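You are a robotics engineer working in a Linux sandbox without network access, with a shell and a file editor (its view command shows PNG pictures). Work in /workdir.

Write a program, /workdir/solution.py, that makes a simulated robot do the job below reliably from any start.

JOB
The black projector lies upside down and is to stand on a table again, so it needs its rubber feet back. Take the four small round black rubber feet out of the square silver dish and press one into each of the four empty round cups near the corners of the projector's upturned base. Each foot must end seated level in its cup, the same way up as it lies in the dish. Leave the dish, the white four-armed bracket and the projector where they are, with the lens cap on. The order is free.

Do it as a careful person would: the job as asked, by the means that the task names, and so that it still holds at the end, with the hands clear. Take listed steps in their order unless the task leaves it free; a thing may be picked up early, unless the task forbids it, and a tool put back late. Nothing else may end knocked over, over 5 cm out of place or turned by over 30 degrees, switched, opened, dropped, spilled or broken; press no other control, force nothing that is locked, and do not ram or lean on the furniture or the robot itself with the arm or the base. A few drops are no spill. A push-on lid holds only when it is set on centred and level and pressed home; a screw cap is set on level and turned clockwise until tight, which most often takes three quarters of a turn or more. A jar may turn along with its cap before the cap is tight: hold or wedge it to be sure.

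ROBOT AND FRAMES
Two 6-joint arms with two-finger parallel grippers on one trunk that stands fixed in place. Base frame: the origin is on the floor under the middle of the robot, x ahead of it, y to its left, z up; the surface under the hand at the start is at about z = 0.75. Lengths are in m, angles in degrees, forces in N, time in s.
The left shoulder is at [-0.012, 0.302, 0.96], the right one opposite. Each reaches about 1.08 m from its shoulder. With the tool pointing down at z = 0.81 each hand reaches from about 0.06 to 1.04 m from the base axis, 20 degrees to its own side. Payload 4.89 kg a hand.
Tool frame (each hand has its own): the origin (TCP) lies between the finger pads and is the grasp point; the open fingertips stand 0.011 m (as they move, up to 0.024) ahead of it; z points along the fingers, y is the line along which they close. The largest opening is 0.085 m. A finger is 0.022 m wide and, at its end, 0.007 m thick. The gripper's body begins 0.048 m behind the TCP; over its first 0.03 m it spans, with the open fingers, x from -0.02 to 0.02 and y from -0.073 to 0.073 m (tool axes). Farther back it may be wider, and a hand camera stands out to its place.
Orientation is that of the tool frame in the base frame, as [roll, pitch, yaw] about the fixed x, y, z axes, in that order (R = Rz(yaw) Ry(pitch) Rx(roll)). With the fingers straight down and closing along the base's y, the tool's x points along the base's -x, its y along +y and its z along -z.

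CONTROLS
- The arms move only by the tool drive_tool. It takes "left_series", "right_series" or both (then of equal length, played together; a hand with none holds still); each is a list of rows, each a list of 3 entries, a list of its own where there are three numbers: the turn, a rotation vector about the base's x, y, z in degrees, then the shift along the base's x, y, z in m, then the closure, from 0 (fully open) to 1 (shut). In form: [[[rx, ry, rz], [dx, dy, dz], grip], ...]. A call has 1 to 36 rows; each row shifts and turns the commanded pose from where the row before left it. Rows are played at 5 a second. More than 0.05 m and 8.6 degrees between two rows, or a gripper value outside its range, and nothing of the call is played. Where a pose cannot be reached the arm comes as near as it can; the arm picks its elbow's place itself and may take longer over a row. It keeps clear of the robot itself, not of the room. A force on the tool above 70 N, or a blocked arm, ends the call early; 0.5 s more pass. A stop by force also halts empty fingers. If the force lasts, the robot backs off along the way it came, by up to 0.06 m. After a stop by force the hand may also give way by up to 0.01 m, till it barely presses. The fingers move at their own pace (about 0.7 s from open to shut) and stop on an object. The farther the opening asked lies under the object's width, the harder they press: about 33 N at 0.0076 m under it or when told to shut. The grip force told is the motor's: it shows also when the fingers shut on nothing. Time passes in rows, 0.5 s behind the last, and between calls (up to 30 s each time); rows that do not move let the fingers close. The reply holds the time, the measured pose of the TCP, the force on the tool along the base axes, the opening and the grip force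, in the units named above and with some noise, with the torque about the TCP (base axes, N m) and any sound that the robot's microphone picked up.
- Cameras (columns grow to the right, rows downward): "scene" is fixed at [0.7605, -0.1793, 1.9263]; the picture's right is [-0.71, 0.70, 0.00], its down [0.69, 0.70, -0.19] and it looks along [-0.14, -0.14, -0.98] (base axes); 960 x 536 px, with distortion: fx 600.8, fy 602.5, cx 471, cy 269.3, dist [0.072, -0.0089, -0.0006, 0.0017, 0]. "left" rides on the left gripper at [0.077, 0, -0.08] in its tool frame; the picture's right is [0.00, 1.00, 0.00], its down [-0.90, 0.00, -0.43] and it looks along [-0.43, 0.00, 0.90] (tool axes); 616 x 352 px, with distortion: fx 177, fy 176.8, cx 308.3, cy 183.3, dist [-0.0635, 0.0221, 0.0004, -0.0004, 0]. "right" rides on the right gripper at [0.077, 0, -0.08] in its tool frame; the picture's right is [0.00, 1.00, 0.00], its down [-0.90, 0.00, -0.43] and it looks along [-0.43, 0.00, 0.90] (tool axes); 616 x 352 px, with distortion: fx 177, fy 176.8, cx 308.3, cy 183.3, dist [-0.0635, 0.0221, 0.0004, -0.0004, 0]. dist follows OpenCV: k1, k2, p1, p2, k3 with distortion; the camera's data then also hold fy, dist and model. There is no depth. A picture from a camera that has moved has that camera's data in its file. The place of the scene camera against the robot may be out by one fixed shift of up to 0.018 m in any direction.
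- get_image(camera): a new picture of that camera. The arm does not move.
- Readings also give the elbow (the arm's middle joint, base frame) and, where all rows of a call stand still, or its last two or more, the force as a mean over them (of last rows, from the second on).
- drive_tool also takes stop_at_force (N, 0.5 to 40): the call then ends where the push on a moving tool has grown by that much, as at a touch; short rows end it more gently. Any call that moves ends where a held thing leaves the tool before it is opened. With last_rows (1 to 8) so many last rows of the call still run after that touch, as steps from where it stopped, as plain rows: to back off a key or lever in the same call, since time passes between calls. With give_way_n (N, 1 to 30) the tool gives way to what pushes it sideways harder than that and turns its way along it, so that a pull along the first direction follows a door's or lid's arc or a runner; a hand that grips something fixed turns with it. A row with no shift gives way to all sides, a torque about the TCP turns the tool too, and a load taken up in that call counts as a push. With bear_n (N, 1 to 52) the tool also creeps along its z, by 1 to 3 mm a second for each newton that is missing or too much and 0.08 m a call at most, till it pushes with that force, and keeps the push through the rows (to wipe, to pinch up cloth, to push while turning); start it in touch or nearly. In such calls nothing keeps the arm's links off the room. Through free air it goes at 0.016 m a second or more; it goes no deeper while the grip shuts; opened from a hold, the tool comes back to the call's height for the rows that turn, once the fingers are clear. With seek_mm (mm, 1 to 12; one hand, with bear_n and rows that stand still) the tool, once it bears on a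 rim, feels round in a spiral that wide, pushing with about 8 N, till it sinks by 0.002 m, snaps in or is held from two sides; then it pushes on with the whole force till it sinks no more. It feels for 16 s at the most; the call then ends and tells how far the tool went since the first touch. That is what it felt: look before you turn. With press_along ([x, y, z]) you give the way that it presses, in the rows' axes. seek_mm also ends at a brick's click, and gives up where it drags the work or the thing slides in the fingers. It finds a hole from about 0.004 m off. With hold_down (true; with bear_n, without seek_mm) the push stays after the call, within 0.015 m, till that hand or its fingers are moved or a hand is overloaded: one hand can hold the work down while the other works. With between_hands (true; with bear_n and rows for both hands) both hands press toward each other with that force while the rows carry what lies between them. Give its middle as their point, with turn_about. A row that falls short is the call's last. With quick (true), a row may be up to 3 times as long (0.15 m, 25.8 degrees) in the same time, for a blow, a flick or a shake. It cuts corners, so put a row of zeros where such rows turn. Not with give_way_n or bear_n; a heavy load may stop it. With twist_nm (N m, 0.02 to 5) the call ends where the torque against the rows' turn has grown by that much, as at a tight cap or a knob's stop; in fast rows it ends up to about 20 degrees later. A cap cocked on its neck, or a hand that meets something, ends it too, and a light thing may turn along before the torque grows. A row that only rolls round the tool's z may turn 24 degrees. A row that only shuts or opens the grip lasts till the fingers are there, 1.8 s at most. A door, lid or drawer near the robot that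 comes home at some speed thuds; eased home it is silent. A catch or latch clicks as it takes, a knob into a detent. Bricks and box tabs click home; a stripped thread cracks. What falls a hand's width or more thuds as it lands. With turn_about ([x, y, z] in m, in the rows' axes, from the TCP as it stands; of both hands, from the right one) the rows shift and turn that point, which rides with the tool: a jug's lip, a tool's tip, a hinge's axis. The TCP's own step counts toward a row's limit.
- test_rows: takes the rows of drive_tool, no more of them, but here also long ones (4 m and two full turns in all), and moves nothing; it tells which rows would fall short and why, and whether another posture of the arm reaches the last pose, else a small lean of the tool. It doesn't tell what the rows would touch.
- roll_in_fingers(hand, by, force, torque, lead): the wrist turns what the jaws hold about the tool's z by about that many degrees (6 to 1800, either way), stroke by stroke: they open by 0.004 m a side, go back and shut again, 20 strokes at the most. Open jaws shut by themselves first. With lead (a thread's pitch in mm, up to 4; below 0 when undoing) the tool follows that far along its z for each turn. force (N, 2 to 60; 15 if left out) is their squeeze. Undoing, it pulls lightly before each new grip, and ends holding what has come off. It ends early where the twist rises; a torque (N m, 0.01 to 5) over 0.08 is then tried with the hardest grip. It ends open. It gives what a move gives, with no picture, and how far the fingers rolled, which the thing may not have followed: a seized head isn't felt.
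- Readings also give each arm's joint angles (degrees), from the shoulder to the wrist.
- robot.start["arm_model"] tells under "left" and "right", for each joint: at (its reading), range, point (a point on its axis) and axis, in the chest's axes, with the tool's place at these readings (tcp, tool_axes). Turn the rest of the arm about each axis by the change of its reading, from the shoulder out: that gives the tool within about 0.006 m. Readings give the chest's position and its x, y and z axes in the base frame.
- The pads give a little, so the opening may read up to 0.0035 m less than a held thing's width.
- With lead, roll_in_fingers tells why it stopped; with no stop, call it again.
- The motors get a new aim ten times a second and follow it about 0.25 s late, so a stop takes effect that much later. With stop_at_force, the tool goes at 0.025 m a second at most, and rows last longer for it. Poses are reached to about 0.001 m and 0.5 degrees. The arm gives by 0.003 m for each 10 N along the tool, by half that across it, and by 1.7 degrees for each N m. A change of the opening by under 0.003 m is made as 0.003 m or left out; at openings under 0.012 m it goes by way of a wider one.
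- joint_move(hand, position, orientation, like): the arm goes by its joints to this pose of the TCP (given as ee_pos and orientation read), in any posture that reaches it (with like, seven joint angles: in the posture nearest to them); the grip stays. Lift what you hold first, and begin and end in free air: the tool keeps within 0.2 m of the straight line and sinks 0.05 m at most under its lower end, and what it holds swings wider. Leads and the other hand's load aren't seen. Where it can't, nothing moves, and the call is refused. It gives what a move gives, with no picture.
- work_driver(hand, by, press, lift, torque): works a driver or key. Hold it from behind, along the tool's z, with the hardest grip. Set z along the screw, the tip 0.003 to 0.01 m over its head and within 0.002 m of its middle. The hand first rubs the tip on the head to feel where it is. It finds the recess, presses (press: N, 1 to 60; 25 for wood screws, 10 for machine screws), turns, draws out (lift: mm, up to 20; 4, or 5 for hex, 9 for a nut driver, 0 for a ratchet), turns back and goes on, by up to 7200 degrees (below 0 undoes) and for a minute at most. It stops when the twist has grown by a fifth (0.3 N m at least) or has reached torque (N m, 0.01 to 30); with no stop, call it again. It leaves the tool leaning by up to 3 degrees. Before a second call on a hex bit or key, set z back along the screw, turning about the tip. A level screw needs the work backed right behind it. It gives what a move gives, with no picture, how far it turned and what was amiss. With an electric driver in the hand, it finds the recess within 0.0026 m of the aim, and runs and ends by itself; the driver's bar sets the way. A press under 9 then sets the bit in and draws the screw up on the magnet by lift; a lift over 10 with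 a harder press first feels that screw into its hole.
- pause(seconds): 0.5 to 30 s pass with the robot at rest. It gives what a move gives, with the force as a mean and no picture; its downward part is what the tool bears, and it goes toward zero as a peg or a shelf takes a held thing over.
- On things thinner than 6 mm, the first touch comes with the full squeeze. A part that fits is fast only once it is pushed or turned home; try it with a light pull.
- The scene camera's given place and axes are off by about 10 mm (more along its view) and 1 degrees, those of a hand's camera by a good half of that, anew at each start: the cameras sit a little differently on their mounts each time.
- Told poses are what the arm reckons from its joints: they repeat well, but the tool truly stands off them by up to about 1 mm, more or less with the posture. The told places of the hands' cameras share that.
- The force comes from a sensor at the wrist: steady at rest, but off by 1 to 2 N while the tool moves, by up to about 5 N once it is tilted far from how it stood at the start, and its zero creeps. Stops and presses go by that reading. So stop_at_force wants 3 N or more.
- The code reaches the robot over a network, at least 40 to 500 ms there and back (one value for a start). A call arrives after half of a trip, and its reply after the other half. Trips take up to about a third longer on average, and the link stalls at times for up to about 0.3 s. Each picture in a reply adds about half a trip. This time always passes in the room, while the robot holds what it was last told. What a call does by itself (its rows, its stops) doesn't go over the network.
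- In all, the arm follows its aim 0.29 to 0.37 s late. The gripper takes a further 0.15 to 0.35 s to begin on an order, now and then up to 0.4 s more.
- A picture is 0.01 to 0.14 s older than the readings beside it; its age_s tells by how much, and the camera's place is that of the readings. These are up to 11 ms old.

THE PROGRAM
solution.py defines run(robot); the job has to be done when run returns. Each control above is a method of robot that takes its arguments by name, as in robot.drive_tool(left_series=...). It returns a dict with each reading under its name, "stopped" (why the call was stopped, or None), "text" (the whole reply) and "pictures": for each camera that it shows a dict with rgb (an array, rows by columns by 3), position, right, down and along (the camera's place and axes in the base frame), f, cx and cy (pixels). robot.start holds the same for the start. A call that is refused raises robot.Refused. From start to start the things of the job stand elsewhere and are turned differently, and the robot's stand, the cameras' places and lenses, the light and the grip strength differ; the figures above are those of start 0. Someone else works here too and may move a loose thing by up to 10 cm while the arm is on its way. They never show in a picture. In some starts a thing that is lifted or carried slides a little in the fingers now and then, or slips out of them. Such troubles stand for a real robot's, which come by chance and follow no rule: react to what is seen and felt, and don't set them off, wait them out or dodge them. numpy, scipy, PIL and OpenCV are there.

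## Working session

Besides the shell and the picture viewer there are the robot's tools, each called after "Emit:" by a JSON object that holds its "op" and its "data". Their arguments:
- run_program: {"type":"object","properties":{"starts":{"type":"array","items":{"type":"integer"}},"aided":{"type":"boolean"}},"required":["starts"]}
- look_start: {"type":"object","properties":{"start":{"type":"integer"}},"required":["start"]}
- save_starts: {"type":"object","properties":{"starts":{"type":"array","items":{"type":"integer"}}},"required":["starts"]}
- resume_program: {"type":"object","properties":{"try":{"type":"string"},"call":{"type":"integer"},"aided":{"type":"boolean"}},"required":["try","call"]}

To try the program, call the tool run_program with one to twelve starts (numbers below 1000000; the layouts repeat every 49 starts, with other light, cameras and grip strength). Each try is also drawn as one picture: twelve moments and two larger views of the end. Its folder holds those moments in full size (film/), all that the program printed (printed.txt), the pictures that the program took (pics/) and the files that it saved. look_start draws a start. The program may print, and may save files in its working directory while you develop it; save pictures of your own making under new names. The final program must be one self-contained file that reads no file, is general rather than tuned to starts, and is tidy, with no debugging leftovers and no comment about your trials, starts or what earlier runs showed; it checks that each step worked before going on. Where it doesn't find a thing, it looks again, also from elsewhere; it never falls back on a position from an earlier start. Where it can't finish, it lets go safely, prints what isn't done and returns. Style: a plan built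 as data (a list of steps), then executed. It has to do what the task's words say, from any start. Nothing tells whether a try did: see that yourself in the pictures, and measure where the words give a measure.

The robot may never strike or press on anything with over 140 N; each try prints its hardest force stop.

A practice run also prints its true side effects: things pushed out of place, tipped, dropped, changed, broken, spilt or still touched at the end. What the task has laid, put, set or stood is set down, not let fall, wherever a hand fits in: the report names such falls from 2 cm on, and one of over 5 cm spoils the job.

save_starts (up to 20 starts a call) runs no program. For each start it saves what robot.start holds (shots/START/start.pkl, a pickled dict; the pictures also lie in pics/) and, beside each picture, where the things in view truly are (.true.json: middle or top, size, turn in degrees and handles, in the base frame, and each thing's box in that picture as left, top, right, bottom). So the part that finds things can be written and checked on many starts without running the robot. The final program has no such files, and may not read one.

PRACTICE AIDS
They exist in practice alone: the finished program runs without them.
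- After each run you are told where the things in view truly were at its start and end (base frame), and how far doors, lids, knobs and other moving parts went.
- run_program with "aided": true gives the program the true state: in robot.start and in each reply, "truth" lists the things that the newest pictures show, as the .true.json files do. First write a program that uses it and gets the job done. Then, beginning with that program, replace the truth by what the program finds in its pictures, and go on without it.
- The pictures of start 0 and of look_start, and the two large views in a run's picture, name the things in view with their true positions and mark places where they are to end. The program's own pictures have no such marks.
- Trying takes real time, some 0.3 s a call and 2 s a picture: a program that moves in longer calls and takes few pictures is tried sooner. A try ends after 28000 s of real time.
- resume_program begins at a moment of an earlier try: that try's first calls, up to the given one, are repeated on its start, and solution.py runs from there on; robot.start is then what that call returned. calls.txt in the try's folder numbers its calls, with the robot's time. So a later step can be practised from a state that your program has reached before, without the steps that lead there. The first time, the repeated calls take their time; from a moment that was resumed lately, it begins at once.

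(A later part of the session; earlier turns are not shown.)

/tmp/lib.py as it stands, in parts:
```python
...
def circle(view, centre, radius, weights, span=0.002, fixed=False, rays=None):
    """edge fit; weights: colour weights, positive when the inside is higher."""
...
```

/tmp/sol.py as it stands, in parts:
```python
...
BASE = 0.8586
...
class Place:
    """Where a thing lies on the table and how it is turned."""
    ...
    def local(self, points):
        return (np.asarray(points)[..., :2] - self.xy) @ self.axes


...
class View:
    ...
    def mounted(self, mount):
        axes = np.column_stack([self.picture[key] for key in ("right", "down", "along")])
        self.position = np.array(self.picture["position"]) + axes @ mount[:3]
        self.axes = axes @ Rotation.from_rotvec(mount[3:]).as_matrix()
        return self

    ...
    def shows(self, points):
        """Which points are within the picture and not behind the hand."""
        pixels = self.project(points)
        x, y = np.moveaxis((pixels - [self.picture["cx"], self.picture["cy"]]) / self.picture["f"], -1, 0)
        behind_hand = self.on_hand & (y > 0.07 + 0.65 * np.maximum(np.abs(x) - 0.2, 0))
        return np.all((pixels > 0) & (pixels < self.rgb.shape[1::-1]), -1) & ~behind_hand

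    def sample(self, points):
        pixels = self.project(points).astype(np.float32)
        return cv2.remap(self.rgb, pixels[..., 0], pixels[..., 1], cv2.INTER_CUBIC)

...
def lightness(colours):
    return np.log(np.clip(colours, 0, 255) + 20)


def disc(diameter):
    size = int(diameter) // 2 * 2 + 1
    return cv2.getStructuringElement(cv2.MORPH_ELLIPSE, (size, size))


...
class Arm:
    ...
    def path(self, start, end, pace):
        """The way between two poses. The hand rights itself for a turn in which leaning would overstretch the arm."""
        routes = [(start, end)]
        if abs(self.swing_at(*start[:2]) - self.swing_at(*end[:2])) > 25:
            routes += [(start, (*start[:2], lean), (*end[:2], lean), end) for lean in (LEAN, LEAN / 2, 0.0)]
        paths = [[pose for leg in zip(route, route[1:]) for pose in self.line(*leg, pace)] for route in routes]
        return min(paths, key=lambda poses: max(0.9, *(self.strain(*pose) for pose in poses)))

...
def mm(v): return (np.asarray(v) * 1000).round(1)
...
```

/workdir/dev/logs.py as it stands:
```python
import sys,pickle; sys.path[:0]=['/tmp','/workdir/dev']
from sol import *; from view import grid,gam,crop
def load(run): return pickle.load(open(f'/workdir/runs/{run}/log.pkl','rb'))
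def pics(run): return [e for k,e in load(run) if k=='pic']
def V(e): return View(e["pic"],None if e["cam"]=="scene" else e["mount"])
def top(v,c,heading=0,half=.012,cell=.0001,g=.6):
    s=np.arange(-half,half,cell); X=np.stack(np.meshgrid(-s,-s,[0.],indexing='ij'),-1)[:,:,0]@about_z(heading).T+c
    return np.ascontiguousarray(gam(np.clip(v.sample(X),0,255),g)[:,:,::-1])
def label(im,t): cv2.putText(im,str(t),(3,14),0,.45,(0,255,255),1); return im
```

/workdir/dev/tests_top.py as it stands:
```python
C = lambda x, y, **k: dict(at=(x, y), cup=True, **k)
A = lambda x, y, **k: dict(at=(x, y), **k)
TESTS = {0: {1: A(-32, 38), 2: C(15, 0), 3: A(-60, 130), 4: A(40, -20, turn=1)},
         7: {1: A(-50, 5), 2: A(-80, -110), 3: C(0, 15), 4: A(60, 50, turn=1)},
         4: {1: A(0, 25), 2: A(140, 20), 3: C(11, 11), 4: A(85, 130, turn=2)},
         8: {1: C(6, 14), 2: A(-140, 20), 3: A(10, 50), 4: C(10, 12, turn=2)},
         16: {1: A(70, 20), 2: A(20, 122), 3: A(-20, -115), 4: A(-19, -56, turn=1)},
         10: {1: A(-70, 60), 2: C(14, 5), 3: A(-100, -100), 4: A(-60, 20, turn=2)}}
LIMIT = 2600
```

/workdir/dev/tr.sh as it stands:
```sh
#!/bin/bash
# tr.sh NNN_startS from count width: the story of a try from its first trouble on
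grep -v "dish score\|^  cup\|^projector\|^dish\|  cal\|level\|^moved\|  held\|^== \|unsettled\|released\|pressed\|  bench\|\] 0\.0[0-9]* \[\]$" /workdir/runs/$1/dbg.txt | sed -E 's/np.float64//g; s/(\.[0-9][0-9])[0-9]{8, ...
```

Emit:
{"op": "run_program", "data": {"starts": [0,7,4,8,16,10], "aided": true}}

```text
start 0: the program ran to its end; ended at 2602 s after 1884 calls; force stops 0; side effects: none; picture: runs/035_start0/film.png
truly, at the start (base frame, m): rubber foot middle [0.548, -0.118, 0.756], turned -90.0 degrees; lens side rear foot cup top [0.538, -0.472, 0.865], turned -171.0 degrees; rubber foot middle [0.512, -0.118, 0.756], turned -90.0 degrees; lens side front foot cup top [0.514, -0.315, 0.865], turned -171.0 degrees; rubber foot middle [0.548, -0.082, 0.756], turned -90.0 degrees; vent side rear foot cup top [0.764, -0.437, 0.865], turned -171.0 degrees; rubber foot middle [0.512, -0.082, 0.756], turned -90.0 degrees; vent side front foot cup top [0.74, -0.28, 0.865], turned -171.0 degrees; screw dish middle [0.53, -0.1, 0.756], turned -90.0 degrees; projector middle [0.636, -0.359, 0.81], turned -171.0 degrees; lens cap middle [0.532, -0.218, 0.822], turned -171.0 degrees; ceiling bracket middle [1.156, -0.34, 0.775], turned -90.0 degrees; tilt foot middle [0.606, -0.267, 0.857], turned -171.0 degrees; focus ring middle [0.533, -0.228, 0.822], turned to 20.0 degrees (shut 0.0, open 120.0)
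truly, at the end (base frame, m): rubber foot middle [0.539, -0.472, 0.868], turned -176.0 degrees; lens side rear foot cup top [0.538, -0.472, 0.865], turned -171.0 degrees; lens side front foot cup top [0.514, -0.315, 0.865], turned -171.0 degrees; vent side rear foot cup top [0.764, -0.437, 0.865], turned -171.0 degrees; rubber foot middle [0.74, -0.28, 0.868], turned -121.0 degrees; vent side front foot cup top [0.74, -0.28, 0.865], turned -171.0 degrees; screw dish middle [0.535, -0.098, 0.756], turned -91.0 degrees; projector middle [0.636, -0.359, 0.81], turned -171.0 degrees; lens cap middle [0.532, -0.218, 0.822], turned -171.0 degrees; ceiling bracket middle [1.156, -0.34, 0.775], turned -90.0 degrees; focus ring middle [0.533, -0.228, 0.822], turned to 20.0 degrees (shut 0.0, open 120.0); tilt foot middle [0.606, -0.267, 0.857], turned -171.0 degrees; dust filter middle [0.781, -0.367, 0.817], turned -171.0 degrees
truly, parts that move: focus ring turns from 0 (shut) to 120 (open) degrees: 20 at the start, 20 to 20 on the way, 20 at the end; outer pliers handle turns from 0 (shut) to 172 (open) degrees: -0 at the start, -0 to -0 on the way, -0 at the end; projector source button slides from 0 (shut) to 2 (open) mm: -0 at the start, -0 to -0 on the way, -0 at the end; projector power button slides from 0 (shut) to 2 (open) mm: -0 at the start, -0 to -0 on the way, -0 at the end; console power button slides from 0 (shut) to 2 (open) mm: -0 at the start, -0 to -0 on the way, -0 at the end; inner pliers handle turns from 0 (shut) to 172 (open) degrees: -0 at the start, -0 to -0 on the way, -0 at the end
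carry (lens side rear): right arm: the foot slipped out of the fingers.
carry (lens side front): test.
fetch (vent side rear): the foot stuck to the dish and had to be peeled off.
fetch (vent side rear): the foot stuck to the dish and had to be peeled off.
carry (vent side rear): test.

start 7: the program ran to its end; ended at 1205 s after 860 calls; force stops 0; side effects: none; picture: runs/035_start7/film.png
truly, at the start (base frame, m): lens side rear foot cup top [0.652, 0.443, 0.865], turned 28.0 degrees; lens side front foot cup top [0.727, 0.303, 0.865], turned 28.0 degrees; vent side rear foot cup top [0.45, 0.335, 0.865], turned 28.0 degrees; vent side front foot cup top [0.525, 0.195, 0.865], turned 28.0 degrees; screw dish middle [0.53, -0.05, 0.756], turned -90.0 degrees; projector middle [0.596, 0.305, 0.81], turned 28.0 degrees; lens cap middle [0.742, 0.206, 0.822], turned 28.0 degrees; ceiling bracket middle [1.156, -0.29, 0.775], turned -90.0 degrees; tilt foot middle [0.656, 0.227, 0.857], turned 28.0 degrees; focus ring middle [0.737, 0.215, 0.822], turned to 20.0 degrees (shut 0.0, open 120.0); dust filter middle [0.457, 0.263, 0.817], turned 28.0 degrees
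truly, at the end (base frame, m): lens side rear foot cup top [0.651, 0.443, 0.865], turned 28.0 degrees; lens side front foot cup top [0.726, 0.303, 0.865], turned 28.0 degrees; rubber foot middle [0.449, 0.335, 0.868], turned 165.0 degrees; vent side rear foot cup top [0.45, 0.335, 0.865], turned 28.0 degrees; vent side front foot cup top [0.525, 0.195, 0.865], turned 28.0 degrees; screw dish middle [0.529, -0.05, 0.756], turned -90.0 degrees; projector middle [0.596, 0.304, 0.81], turned 28.0 degrees; lens cap middle [0.742, 0.206, 0.822], turned 28.0 degrees; ceiling bracket middle [1.156, -0.29, 0.775], turned -90.0 degrees
truly, parts that move: focus ring turns from 0 (shut) to 120 (open) degrees: 20 at the start, 20 to 20 on the way, 20 at the end; console power button slides from 0 (shut) to 2 (open) mm: -0 at the start, -0 to -0 on the way, -0 at the end; projector source button slides from 0 (shut) to 2 (open) mm: -0 at the start, -0 to -0 on the way, -0 at the end; projector power button slides from 0 (shut) to 2 (open) mm: -0 at the start, -0 to -0 on the way, -0 at the end; inner pliers handle turns from 0 (shut) to 172 (open) degrees: -0 at the start, -0 to -0 on the way, -0 at the end
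carry (lens side rear): test.
carry (lens side front): test.
carry (vent side rear): test.
fetch (vent side rear): the foot stuck to the dish and had to be peeled off.
carry (vent side front): left arm: the foot slipped out of the fingers.
All four feet are seated.

start 4: the program ran to its end; ended at 2600 s after 2067 calls; force stops 0; side effects: none; picture: runs/035_start4/film.png
truly, at the start (base frame, m): lens side rear foot cup top [0.529, -0.453, 0.865], turned -164.0 degrees; lens side front foot cup top [0.486, -0.301, 0.865], turned -164.0 degrees; vent side rear foot cup top [0.749, -0.391, 0.865], turned -164.0 degrees; vent side front foot cup top [0.706, -0.238, 0.865], turned -164.0 degrees; screw dish middle [0.53, -0.05, 0.756], turned -90.0 degrees; projector middle [0.613, -0.33, 0.81], turned -164.0 degrees; lens cap middle [0.492, -0.203, 0.822], turned -164.0 degrees; ceiling bracket middle [1.156, -0.29, 0.775], turned -90.0 degrees; tilt foot middle [0.572, -0.242, 0.857], turned -164.0 degrees; focus ring middle [0.495, -0.212, 0.822], turned to 20.0 degrees (shut 0.0, open 120.0); dust filter middle [0.758, -0.319, 0.817], turned -164.0 degrees
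truly, at the end (base frame, m): rubber foot middle [0.529, -0.454, 0.868], turned -91.0 degrees; lens side rear foot cup top [0.529, -0.453, 0.865], turned -164.0 degrees; rubber foot middle [0.486, -0.302, 0.868], turned -119.0 degrees; lens side front foot cup top [0.486, -0.301, 0.865], turned -164.0 degrees; rubber foot middle [0.484, -0.387, 0.85], turned -64.0 degrees; vent side rear foot cup top [0.749, -0.391, 0.865], turned -164.0 degrees; vent side front foot cup top [0.706, -0.238, 0.865], turned -164.0 degrees; screw dish middle [0.525, -0.051, 0.756], turned -90.0 degrees; projector middle [0.613, -0.33, 0.81], turned -164.0 degrees; lens cap middle [0.492, -0.203, 0.822], turned -164.0 degrees; ceiling bracket middle [1.156, -0.29, 0.775], turned -90.0 degrees; tilt foot middle [0.572, -0.242, 0.857], turned -164.0 degrees; focus ring middle [0.495, -0.212, 0.822], turned to 20.0 degrees (shut 0.0, open 120.0); dust filter middle [0.758, -0.319, 0.817], turned -164.0 degrees; cross-head screwdriver middle [0.925, -0.436, 0.761], turned 85.0 degrees; bit stand middle [0.875, -0.55, 0.758], turned -90.0 degrees
truly, parts that move: focus ring turns from 0 (shut) to 120 (open) degrees: 20 at the start, 20 to 20 on the way, 20 at the end; outer pliers handle turns from 0 (shut) to 172 (open) degrees: -0 at the start, -0 to -0 on the way, -0 at the end; inner pliers handle turns from 0 (shut) to 172 (open) degrees: -0 at the start, -0 to -0 on the way, -0 at the end; projector source button slides from 0 (shut) to 2 (open) mm: -0 at the start, -0 to -0 on the way, -0 at the end; projector power button slides from 0 (shut) to 2 (open) mm: -0 at the start, -0 to -0 on the way, -0 at the end; first bracket arm slides from -46 (shut) to 24 (open) mm: -0 at the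 start, -0 to -0 on the way, -0 at the end
carry (lens side rear): test.
carry (lens side front): test.
carry (lens side front): right arm: the foot slipped out of the fingers.
fetch (vent side rear): no foot could be got dark side up.

start 8: the program ran to its end; ended at 2601 s after 2079 calls; force stops 0; side effects: none; picture: runs/035_start8/film.png
truly, at the start (base frame, m): rubber foot middle [0.598, -0.118, 0.756], turned -90.0 degrees; lens side rear foot cup top [0.944, -0.248, 0.865], turned -87.0 degrees; rubber foot middle [0.562, -0.118, 0.756], turned -90.0 degrees; lens side front foot cup top [0.786, -0.258, 0.865], turned -87.0 degrees; rubber foot middle [0.598, -0.082, 0.756], turned -90.0 degrees; vent side rear foot cup top [0.931, -0.02, 0.865], turned -87.0 degrees; rubber foot middle [0.562, -0.082, 0.756], turned -90.0 degrees; vent side front foot cup top [0.772, -0.029, 0.865], turned -87.0 degrees; screw dish middle [0.58, -0.1, 0.756], turned -90.0 degrees; projector middle [0.842, -0.14, 0.81], turned -87.0 degrees; lens cap middle [0.691, -0.231, 0.822], turned -87.0 degrees; ceiling bracket middle [1.206, -0.34, 0.775], turned -90.0 degrees; focus ring middle [0.701, -0.23, 0.822], turned to 20.0 degrees (shut 0.0, open 120.0); tilt foot middle [0.747, -0.161, 0.857], turned -87.0 degrees
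truly, at the end (base frame, m): rubber foot middle [0.931, -0.242, 0.862], turned -177.0 degrees; lens side rear foot cup top [0.944, -0.249, 0.865], turned -87.0 degrees; rubber foot middle [0.852, -0.003, 0.852], turned 4.0 degrees; lens side front foot cup top [0.786, -0.258, 0.865], turned -87.0 degrees; rubber foot middle [0.931, -0.02, 0.868], turned -156.0 degrees; vent side rear foot cup top [0.931, -0.02, 0.865], turned -87.0 degrees; rubber foot middle [0.773, -0.03, 0.868], turned -108.0 degrees; vent side front foot cup top [0.773, -0.029, 0.865], turned -87.0 degrees; screw dish middle [0.58, -0.1, 0.756], turned -90.0 degrees; projector middle [0.842, -0.14, 0.81], turned -87.0 degrees; lens cap middle [0.692, -0.231, 0.822], turned -87.0 degrees; ceiling bracket middle [1.206, -0.34, 0.775], turned -90.0 degrees; focus ring middle [0.701, -0.23, 0.822], turned to 20.0 degrees (shut 0.0, open 120.0); tilt foot middle [0.747, -0.161, 0.857], turned -87.0 degrees; cross-head screwdriver middle [0.975, -0.486, 0.761], turned 85.0 degrees; dust filter middle [0.863, 0.003, 0.817], turned -87.0 degrees
truly, parts that move: focus ring turns from 0 (shut) to 120 (open) degrees: 20 at the start, 20 to 20 on the way, 20 at the end; inner pliers handle turns from 0 (shut) to 172 (open) degrees: -0 at the start, -0 to -0 on the way, -0 at the end; outer pliers handle turns from 0 (shut) to 172 (open) degrees: -0 at the start, -0 to -0 on the way, -0 at the end; console power button slides from 0 (shut) to 2 (open) mm: -0 at the start, -0 to -0 on the way, -0 at the end
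carry (lens side rear): test.
fetch (lens side rear): the fingers met something beside the foot.
fetch (lens side rear): the fingers met something beside the foot.
fetch (lens side front): the fingers met something beside the foot.
fetch (lens side front): the fingers met something beside the foot.
fetch (lens side front): the fingers met something beside the foot.
fetch (vent side rear): the fingers met something beside the foot.
carry (vent side front): test.
fetch (lens side rear): the fingers missed the foot.
fetch (lens side rear): the fingers met something beside the foot.

start 16: the program ran to its end; ended at 1130 s after 903 calls; force stops 1, the hardest at 70 N; side effects: none; picture: runs/035_start16/film.png
truly, at the start (base frame, m): lens side rear foot cup top [0.507, -0.377, 0.865], turned 178.0 degrees; lens side front foot cup top [0.513, -0.218, 0.865], turned 178.0 degrees; vent side rear foot cup top [0.736, -0.385, 0.865], turned 178.0 degrees; vent side front foot cup top [0.742, -0.227, 0.865], turned 178.0 degrees; screw dish middle [0.58, -0.05, 0.756], turned -90.0 degrees; projector middle [0.625, -0.285, 0.81], turned 178.0 degrees; lens cap middle [0.549, -0.127, 0.822], turned 178.0 degrees; ceiling bracket middle [1.206, -0.29, 0.775], turned -90.0 degrees; tilt foot middle [0.613, -0.188, 0.857], turned 178.0 degrees; focus ring middle [0.549, -0.136, 0.822], turned to 20.0 degrees (shut 0.0, open 120.0)
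truly, at the end (base frame, m): rubber foot middle [0.508, -0.378, 0.868], turned -90.0 degrees; lens side rear foot cup top [0.509, -0.377, 0.865], turned 178.0 degrees; rubber foot middle [0.513, -0.219, 0.868], turned -82.0 degrees; lens side front foot cup top [0.514, -0.219, 0.865], turned 178.0 degrees; rubber foot middle [0.738, -0.384, 0.868], turned 67.0 degrees; vent side rear foot cup top [0.738, -0.384, 0.865], turned 178.0 degrees; rubber foot middle [0.742, -0.225, 0.868], turned -44.0 degrees; vent side front foot cup top [0.742, -0.226, 0.865], turned 178.0 degrees; screw dish middle [0.58, -0.05, 0.756], turned -90.0 degrees; projector middle [0.626, -0.285, 0.81], turned 178.0 degrees; lens cap middle [0.549, -0.127, 0.822], turned 178.0 degrees; ceiling bracket middle [1.206, -0.29, 0.775], turned -90.0 degrees
truly, parts that move: focus ring turns from 0 (shut) to 120 (open) degrees: 20 at the start, 20 to 20 on the way, 20 at the end; projector power button slides from 0 (shut) to 2 (open) mm: -0 at the start, -0 to -0 on the way, -0 at the end; projector source button slides from 0 (shut) to 2 (open) mm: -0 at the start, -0 to -0 on the way, -0 at the end; outer pliers handle turns from 0 (shut) to 172 (open) degrees: -0 at the start, -0 to -0 on the way, -0 at the end; inner pliers handle turns from 0 (shut) to 172 (open) degrees: -0 at the start, -0 to -0 on the way, -0 at the end
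carry (vent side rear): test.
insert (vent side rear): right arm: the foot slipped out of the fingers.
carry (lens side rear): test.
carry (lens side front): test.
carry (vent side front): test.
All four feet are seated.

start 10: the program ran to its end; ended at 2602 s after 2102 calls; force stops 0; side effects: none; picture: runs/035_start10/film.png
truly, at the start (base frame, m): lens side rear foot cup top [0.946, -0.015, 0.865], turned -73.0 degrees; lens side front foot cup top [0.794, -0.06, 0.865], turned -73.0 degrees; vent side rear foot cup top [0.881, 0.205, 0.865], turned -73.0 degrees; vent side front foot cup top [0.729, 0.159, 0.865], turned -73.0 degrees; screw dish middle [0.53, -0.05, 0.756], turned -90.0 degrees; projector middle [0.821, 0.068, 0.81], turned -73.0 degrees; lens cap middle [0.696, -0.055, 0.822], turned -73.0 degrees; ceiling bracket middle [1.156, -0.29, 0.775], turned -90.0 degrees; focus ring middle [0.705, -0.052, 0.822], turned to 20.0 degrees (shut 0.0, open 120.0); tilt foot middle [0.734, 0.025, 0.857], turned -73.0 degrees; dust filter middle [0.809, 0.212, 0.817], turned -73.0 degrees
truly, at the end (base frame, m): lens side rear foot cup top [0.946, -0.015, 0.865], turned -73.0 degrees; lens side front foot cup top [0.794, -0.06, 0.865], turned -73.0 degrees; vent side rear foot cup top [0.881, 0.205, 0.865], turned -73.0 degrees; vent side front foot cup top [0.729, 0.159, 0.865], turned -73.0 degrees; screw dish middle [0.531, -0.051, 0.756], turned -90.0 degrees; projector middle [0.821, 0.068, 0.81], turned -73.0 degrees; lens cap middle [0.696, -0.055, 0.822], turned -73.0 degrees; ceiling bracket middle [1.156, -0.29, 0.775], turned -90.0 degrees; tilt foot middle [0.734, 0.025, 0.857], turned -73.0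 degrees; focus ring middle [0.705, -0.052, 0.822], turned to 20.0 degrees (shut 0.0, open 120.0); dust filter middle [0.809, 0.212, 0.817], turned -73.0 degrees
truly, parts that move: focus ring turns from 0 (shut) to 120 (open) degrees: 20 at the start, 20 to 20 on the way, 20 at the end; console power button slides from 0 (shut) to 2 (open) mm: -0 at the start, -0 to -0 on the way, -0 at the end; second bracket arm slides from -48 (shut) to 22 (open) mm: 0 at the start, 0 to 0 on the way, 0 at the end; inner pliers handle turns from 0 (shut) to 172 (open) degrees: -0 at the start, -0 to -0 on the way, -0 at the end; first bracket arm slides from -46 (shut) to 24 (open) mm: -0 at the start, -0 to -0 on the way, -0 at the end; outer pliers handle turns from 0 (shut) to 172 (open) degrees: -0 at the start, -0 to -0 on the way, -0 at the end; second arm pivot turns from -60 (shut) to 40 (open) degrees: -0 at the start, -0 to -0 on the way, -0 at the end
carry (lens side rear): left arm: the foot slipped out of the fingers.
carry (lens side front): test.
carry (vent side rear): test.
fetch (vent side rear): left arm: the foot slipped out of the fingers.
fetch (vent side rear): left arm: the foot slipped out of the fingers.
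fetch (vent side front): left arm: the foot slipped out of the fingers.
fetch (vent side front): left arm: stopped in row 3 (left hand): the held thing left the tool; the commanded pose is now the measured one.
fetch (vent side front): the fingers met something beside the foot.
fetch (vent side rear): the fingers met something beside the foot.
```

```bash
cd /workdir; dev/tr.sh 035_start0 1 70 170
```

```text
STOP stopped in row 5 (right hand): the held thing left the tool; [-125.2 215.4 13.3] 0.0056
TROUBLE carry right arm: the foot slipped out of the fingers at [ 0.5647 -0.1083 0.8798] [d d ([0.539, -0.066, 0.757], 0), d ]
 inspect [ 0.5647 -0.1083 0.7538] 0.06 [('F', 0.88, 1, [1.7, 0.2, 0.3]), ('F', 0.86, 1, [1.2, 0.2, 0.3]), ('F', 0.83, 1, [1.7, 0.2, 0.3])] [16.7, 9.7, -2.2]
 inspect [ 0.5497 -0.1178 0.7538] 0.01 [('F', 0.94, 1, [0.7, 0.7, 0.3])] [1.7, 0.2, -2.2]
 way 0.18 170 202 40.0
grip floor -2.1 up 0.1 0.0099 16.0
held [-0.1 0.2 2. ] true ([0.9, 1.0, 2.7], 0)
 ledge 0.82 [1.0, -0.3, 1.6] guess [0.7, -0.8, -2.6] bright 55 122
grip floor -1.3 up 0.2 0.0099 20.2
held [ 0.3 -0.4 1.1] true ([1.1, 0.5, 1.9], 0)
 try 0 0 over rim 0.1 ([0.4, 0.4, 1.9], 0)
 heights [-0. -0.1] ([1.0, 0.0, 3.0], 0)
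foot 1 [0.9, 0.3, 0.3] 5.0 1.0
grip floor -2.2 up -0.2 0.0099 20.9
held [0.6 0.2 2.4] true ([1.7, 0.7, 2.9], 0)
TEST {'at': (15, 0), 'cup': True}
PUT 0.11 [(array([109., -52.]), 0.864, 65)]
TROUBLE carry test at [ 0.5313 -0.3379 0.8951] [([0.522, -0.323, 0.864], 65), ([0.539, -0.066, 0.757], 0), d ]
 inspect [ 0.5319 -0.3374 0.8586] 0.06 [('F', 0.61, 1, [-1.1, 2.1, -2.9])] [9.9, -14.4, -5.4]
 inspect [ 0.5209 -0.3209 0.8586] 0.01 [] [-1.1, 2.1, -5.4]
 change [0.85 0.08] [ 48. -143.] [45.7, 99.3, 6.0]
 inspect [ 0.5677 -0.2237 0.8586] 0.01 [] [45.7, 99.3, -5.4]
 change [0.06 0.06 0.39] [ -82. -130.] [175.6, 107.2, -17.9]
 inspect [ 0.6976 -0.2158 0.844 ] 0.01 [] [175.6, 107.2, -20.0]
 change [0.1 0.38] [-148. 77.] [256.9, 62.2, -19.0]
 inspect [ 0.7959 -0.4098 0.847 ] 0.01 [('E', 0.49, 1, [248.9, 60.2, -18.5])] [256.9, 62.2, -21.0]
 way 0.04 20 21 40.0
 lies -0.1 40.0 ([-252.4, 31.7, 21.1], 0) [0.9659 0.2588 0. ]
 inspect [ 0.7879 -0.4118 0.847 ] 0.06 [('E', 0.47, 1, [293.9, -2.8, -115.5])] [248.9, 60.2, -21.0]
 inspect [ 0.8329 -0.4748 0.75 ] 0.01 [('E', 0.47, 1, [302.9, -14.8, -115.5])] [293.9, -2.8, -118.0]
 change [0.88] [ 48. -143.] [45.3, 98.8, 6.0]
 inspect [ 0.5673 -0.2242 0.8586] 0.01 [] [45.3, 98.8, -5.4]
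 change [0.05 0.06 0.3 0.25] [-96. -68.] [199.0, 47.5, -3.0]
 inspect [ 0.721 -0.2755 0.8586] 0.01 [] [199.0, 47.5, -5.4]
 change [0.46] [-125. -22.] [235.8, 6.7, -3.0]
 inspect [ 0.7578 -0.3163 0.8586] 0.01 [] [235.8, 6.7, -5.4]
 inspect [ 0.5319 -0.3374 0.8586] 0.06 [('F', 0.56, 1, [-0.6, 2.6, -2.9])] [9.9, -14.4, -5.4]
 inspect [ 0.5214 -0.3204 0.8586] 0.01 [] [-0.6, 2.6, -5.4]
 inspect [ 0.5487 -0.1173 0.7538] 0.06 [('F', 0.88, 1, [1.7, 0.2, 0.3]), ('F', 0.67, 1, [1.2, 0.2, -0.7]), ('F', 0.54, 0, [-11.3, 12.2, 0.3])] [36.7, -35.3, -2.2]
 inspect [ 0.5137 -0.0818 0.7538] 0.01 [('F', 0.92, 1, [1.2, 0.2, 0.3])] [1.7, 0.2, -2.2]
 way 0.13 140 177 40.0
grip floor -2.1 up 0.4 0.0104 20.8
held [ 0. -0. 1.7] true ([1.2, 0.8, 2.7], 0)
 ledge 0.74 [0.7, -0.2, 1.6] guess [1.0, -1.0, -2.8] bright 63 122
grip floor -1.3 up 0.3 0.0099 21.9
held [ 0.3 -0.3 1. ] true ([0.9, 0.4, 1.6], 1)
 try 0 0 over rim 0.2 ([0.6, -0.1, 1.8], 1)
 heights [-0.3 0.1] ([0.0, 0.0, 3.0], 0)
 inspect [ 0.5132 -0.0818 0.7538] 0.06 [('F', 0.62, 1, [1.2, -0.8, -0.7]), ('F', 0.46, 0, [22.2, -3.3, -0.7])] [-25.8, -15.8, -3.2]
 inspect [ 0.5402 -0.0668 0.7538] 0.01 [('F', 0.61, 1, [1.2, -0.8, -0.7])] [1.2, -0.8, -3.2]
 inspect [ 0.5612 -0.0693 0.7538] 0.01 [('E', 0.67, 1, [2.2, -1.3, -0.7])] [22.2, -3.3, -3.2]
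 change [0.86 0.07] [ 48. -143.] [53.8, 91.2, 2.0]
 inspect [ 0.5678 -0.2238 0.8586] 0.01 [] [53.8, 91.2, -9.4]
 change [0.05 0.39] [ -93. -112.] [189.3, 90.2, -16.1]
 inspect [ 0.7113 -0.2328 0.844 ] 0.01 [] [189.3, 90.2, -20.0]
 change [0.42] [ 108. -149.] [-7.1, 87.2, 2.0]
 inspect [ 0.5069 -0.2278 0.8586] 0.01 [] [-7.1, 87.2, -9.4]
 inspect [ 0.7879 -0.4118 0.847 ] 0.06 [('E', 0.51, 1, [293.9, -2.8, -115.5])] [248.9, 60.2, -21.0]
 inspect [ 0.8329 -0.4748 0.75 ] 0.01 [('E', 0.47, 1, [301.9, -14.8, -115.5])] [293.9, -2.8, -118.0]
 inspect [ 0.5319 -0.3374 0.8586] 0.06 [('F', 0.49, 1, [-0.6, 1.6, -2.9])] [9.9, -14.4, -5.4]
 inspect [ 0.5214 -0.3214 0.8586] 0.01 [] [-0.6, 1.6, -5.4]
 inspect [ 0.5487 -0.1173 0.7538] 0.06 [('F', 0.64, 1, [0.7, -0.3, -0.7]), ('F', 0.52, 0, [-38.3, -3.8, -0.7])] [9.7, -51.3, -3.2]
 inspect [ 0.5007 -0.0698 0.7538] 0.01 [] [-38.3, -3.8, -3.2]
 inspect [ 0.53 -0.102 0.7538] 0.06 [('F', 0.63, 1, [1.0, -0.5, -0.7]), ('F', 0.54, 0, [-38.0, -3.5, -0.7])] [-9.0, -36.0, -3.2]
 change [0.15] [-4. 25.] [123.4, -58.6, -3.0]
 inspect [ 0.6454 -0.3816 0.8586] 0.03 [] [123.4, -58.6, -5.4]
 change [0.11] [24. 13.] [93.4, -51.1, -3.0]
 inspect [ 0.6154 -0.3741 0.8586] 0.03 [] [93.4, -51.1, -5.4]
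 change [0.09] [26. 35.] [77.9, 75.4, -7.0]
 inspect [ 0.6169 -0.3966 0.8586] 0.03 [('F', 0.49, 0, [87.4, 58.4, -6.9])] [77.9, 75.4, -9.4]
 inspect [ 0.6264 -0.4136 0.8586] 0.01 [('F', 0.46, 0, [87.4, 58.4, -6.9])] [87.4, 58.4, -9.4]
```

```bash
cd /workdir; cat > /tmp/t8.py <<'E'
import sys; sys.path[:0]=['/workdir/dev']
from logs import *
import glob,os
for d in sorted(glob.glob('/workdir/runs/035_start*')):
    run=os.path.basename(d); P=pics(run); refs={}; sets=[]; pr=dish=None; cur=[]; feet={}
    for i,e in enumerate(P):
        for t in e['truth'] or []:
            if t['name']=='projector': pr=t
            if t['name']=='screw dish': dish=t
        if 'survey' in e['where']:
            r=refs.setdefault(e['cam'],[]); r.append(e); refs[e['cam']]=r[-3:]
        elif e['where'][:2]==['look','leads']:
            cur.append(e)
            if len(cur)==3: sets.append(dict(before=list(refs[e['cam']]),after=cur,pr=pr,dish=dish,run=run)); cur=[]
    sets=sets[:10]
    pickle.dump(sets,open(f'/tmp/sv_{run}.pkl','wb')); print(run,len(P),len(sets))
E
python3 /tmp/t8.py; cat > /tmp/t9.py <<'E'
import sys; sys.path[:0]=['/workdir/dev']
from logs import *
ims=[]
for run,k in (('035_start0',0),('035_start7',0)):
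    S=pickle.load(open(f'/tmp/sv_{run}.pkl','rb'))[k]
    for a,b in zip(S['before'],S['after']):
        A,B=(e['pic']['rgb'].astype(np.float32) for e in (a,b))
        D=cv2.GaussianBlur(lightness(B)-lightness(A),(0,0),1.0)
        print(run,mm(b['point']-a['point']),round(b['heading']-a['heading'],2),a['grip'],b['grip'],mm(np.subtract(b['pic']['position'],a['pic']['position'])))
        ims.append(np.hstack([gam(B,.6)[:,:,::-1],np.uint8(np.clip(128+D*400,0,255))])[:300])
cv2.imwrite('/tmp/a.png',np.vstack(ims[:5]))
E
python3 /tmp/t9.py
```

```text
035_start0 653 10
035_start10 646 10
035_start16 187 5
035_start4 757 10
035_start7 176 4
035_start8 747 10
035_start0 [-1.1 -0.6 -1.1] 0.0 1.0 1.0 [-1.2 -0.4 -1.2]
035_start0 [-2.3 -0.3 -1.4] 0.0 1.0 1.0 [-2.2  0.9 -1.7]
035_start0 [-1.1 -1.  -1.2] 0.0 1.0 1.0 [-0.1 -0.3 -1.1]
035_start7 [0.7 0.4 1.5] 0.0 1.0 1.0 [1.5 0.3 1.6]
035_start7 [0.5 0.2 1.3] 0.0 1.0 1.0 [0.2 0.2 1.4]
035_start7 [0.1 0.4 1.1] 0.0 1.0 1.0 [-0.3  0.9  1.2]
```

View /tmp/a.png

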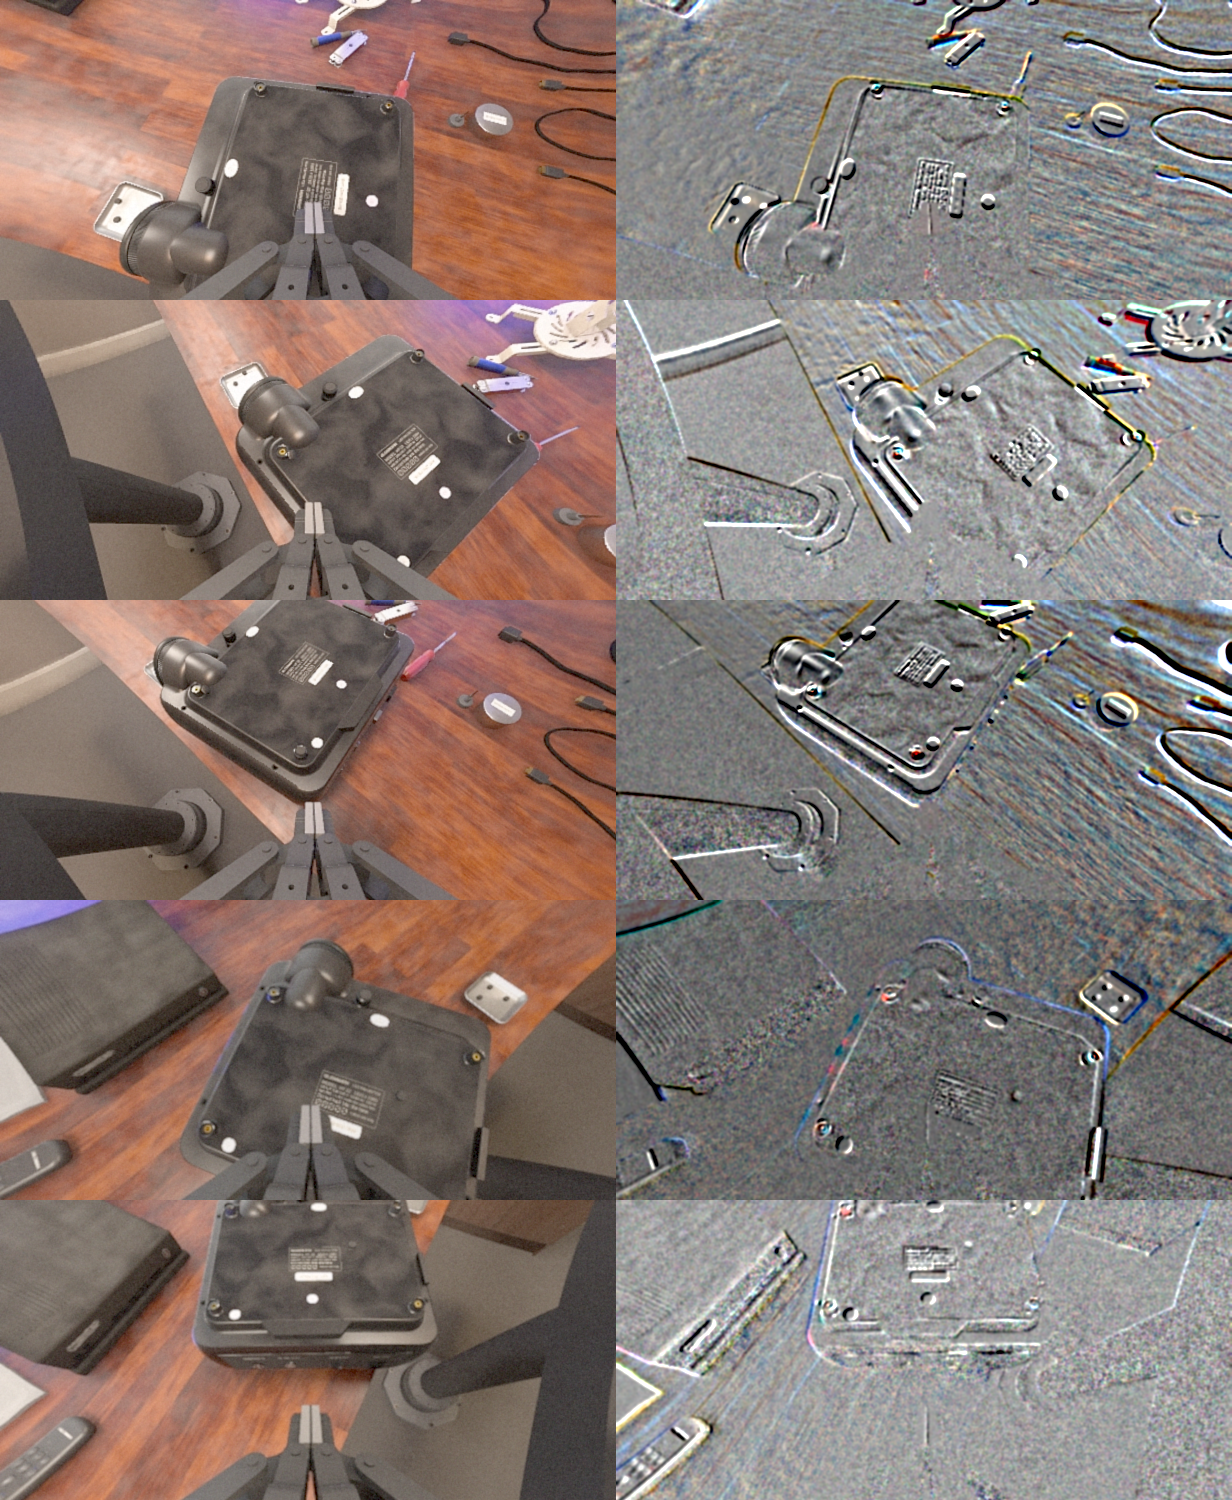

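```bash
cd /workdir; cat > /tmp/t9.py <<'E'
import sys; sys.path[:0]=['/workdir/dev']
from logs import *
def cmap(a,b,P,cell=.001):
    sx=np.arange(-.17,.17,cell); L=np.stack(np.meshgrid(sx,-sx),-1); X=np.dstack([P.xy+L@P.axes.T,np.full(L.shape[:2],BASE)])
    va,vb=V(a).mounted(b['mount']),V(b)
    old,new=(cv2.GaussianBlur(lightness(v.sample(X)),(0,0),.0018/cell) for v in (va,vb))
    ch=np.maximum(new-cv2.dilate(old,disc(3)),cv2.erode(old,disc(3))-new).mean(2)
    ch=cv2.morphologyEx(np.maximum(ch,0),cv2.MORPH_TOPHAT,disc(.02/cell))*vb.shows(X)
    im=gam(np.clip(vb.sample(X),0,255),.7)[:,:,::-1]//2; im=np.ascontiguousarray(im); im[...,2]=np.clip(im[...,2]+ch*1500,0,255)
    return im
if __name__=='__main__':
  rows=[]
  for run,k in (('035_start0',0),('035_start0',1),('035_start4',1),('035_start8',0)):
    S=pickle.load(open(f'/tmp/sv_{run}.pkl','rb'))[k]; P=Place(S['pr']['centre'],S['pr']['yaw']); row=[]
    T={tuple(t['centre']):t for e in S['after'] for t in e['truth'] or [] if 'rubber foot' in t['name'] and t['centre'][2]>.8}
    for a,b in zip(S['before'],S['after']):
        im=cmap(a,b,P)
        for c in T:
            l=P.local(np.array(c)); cv2.circle(im,(int(l[0]*1000+170),int(170-l[1]*1000)),14,(0,255,0),1)
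        row.append(label(im,run))
    rows.append(np.hstack(row))
  cv2.imwrite('/tmp/a.png',np.vstack(rows))
E
python3 /tmp/t9.py
```

```text
(no output)
```

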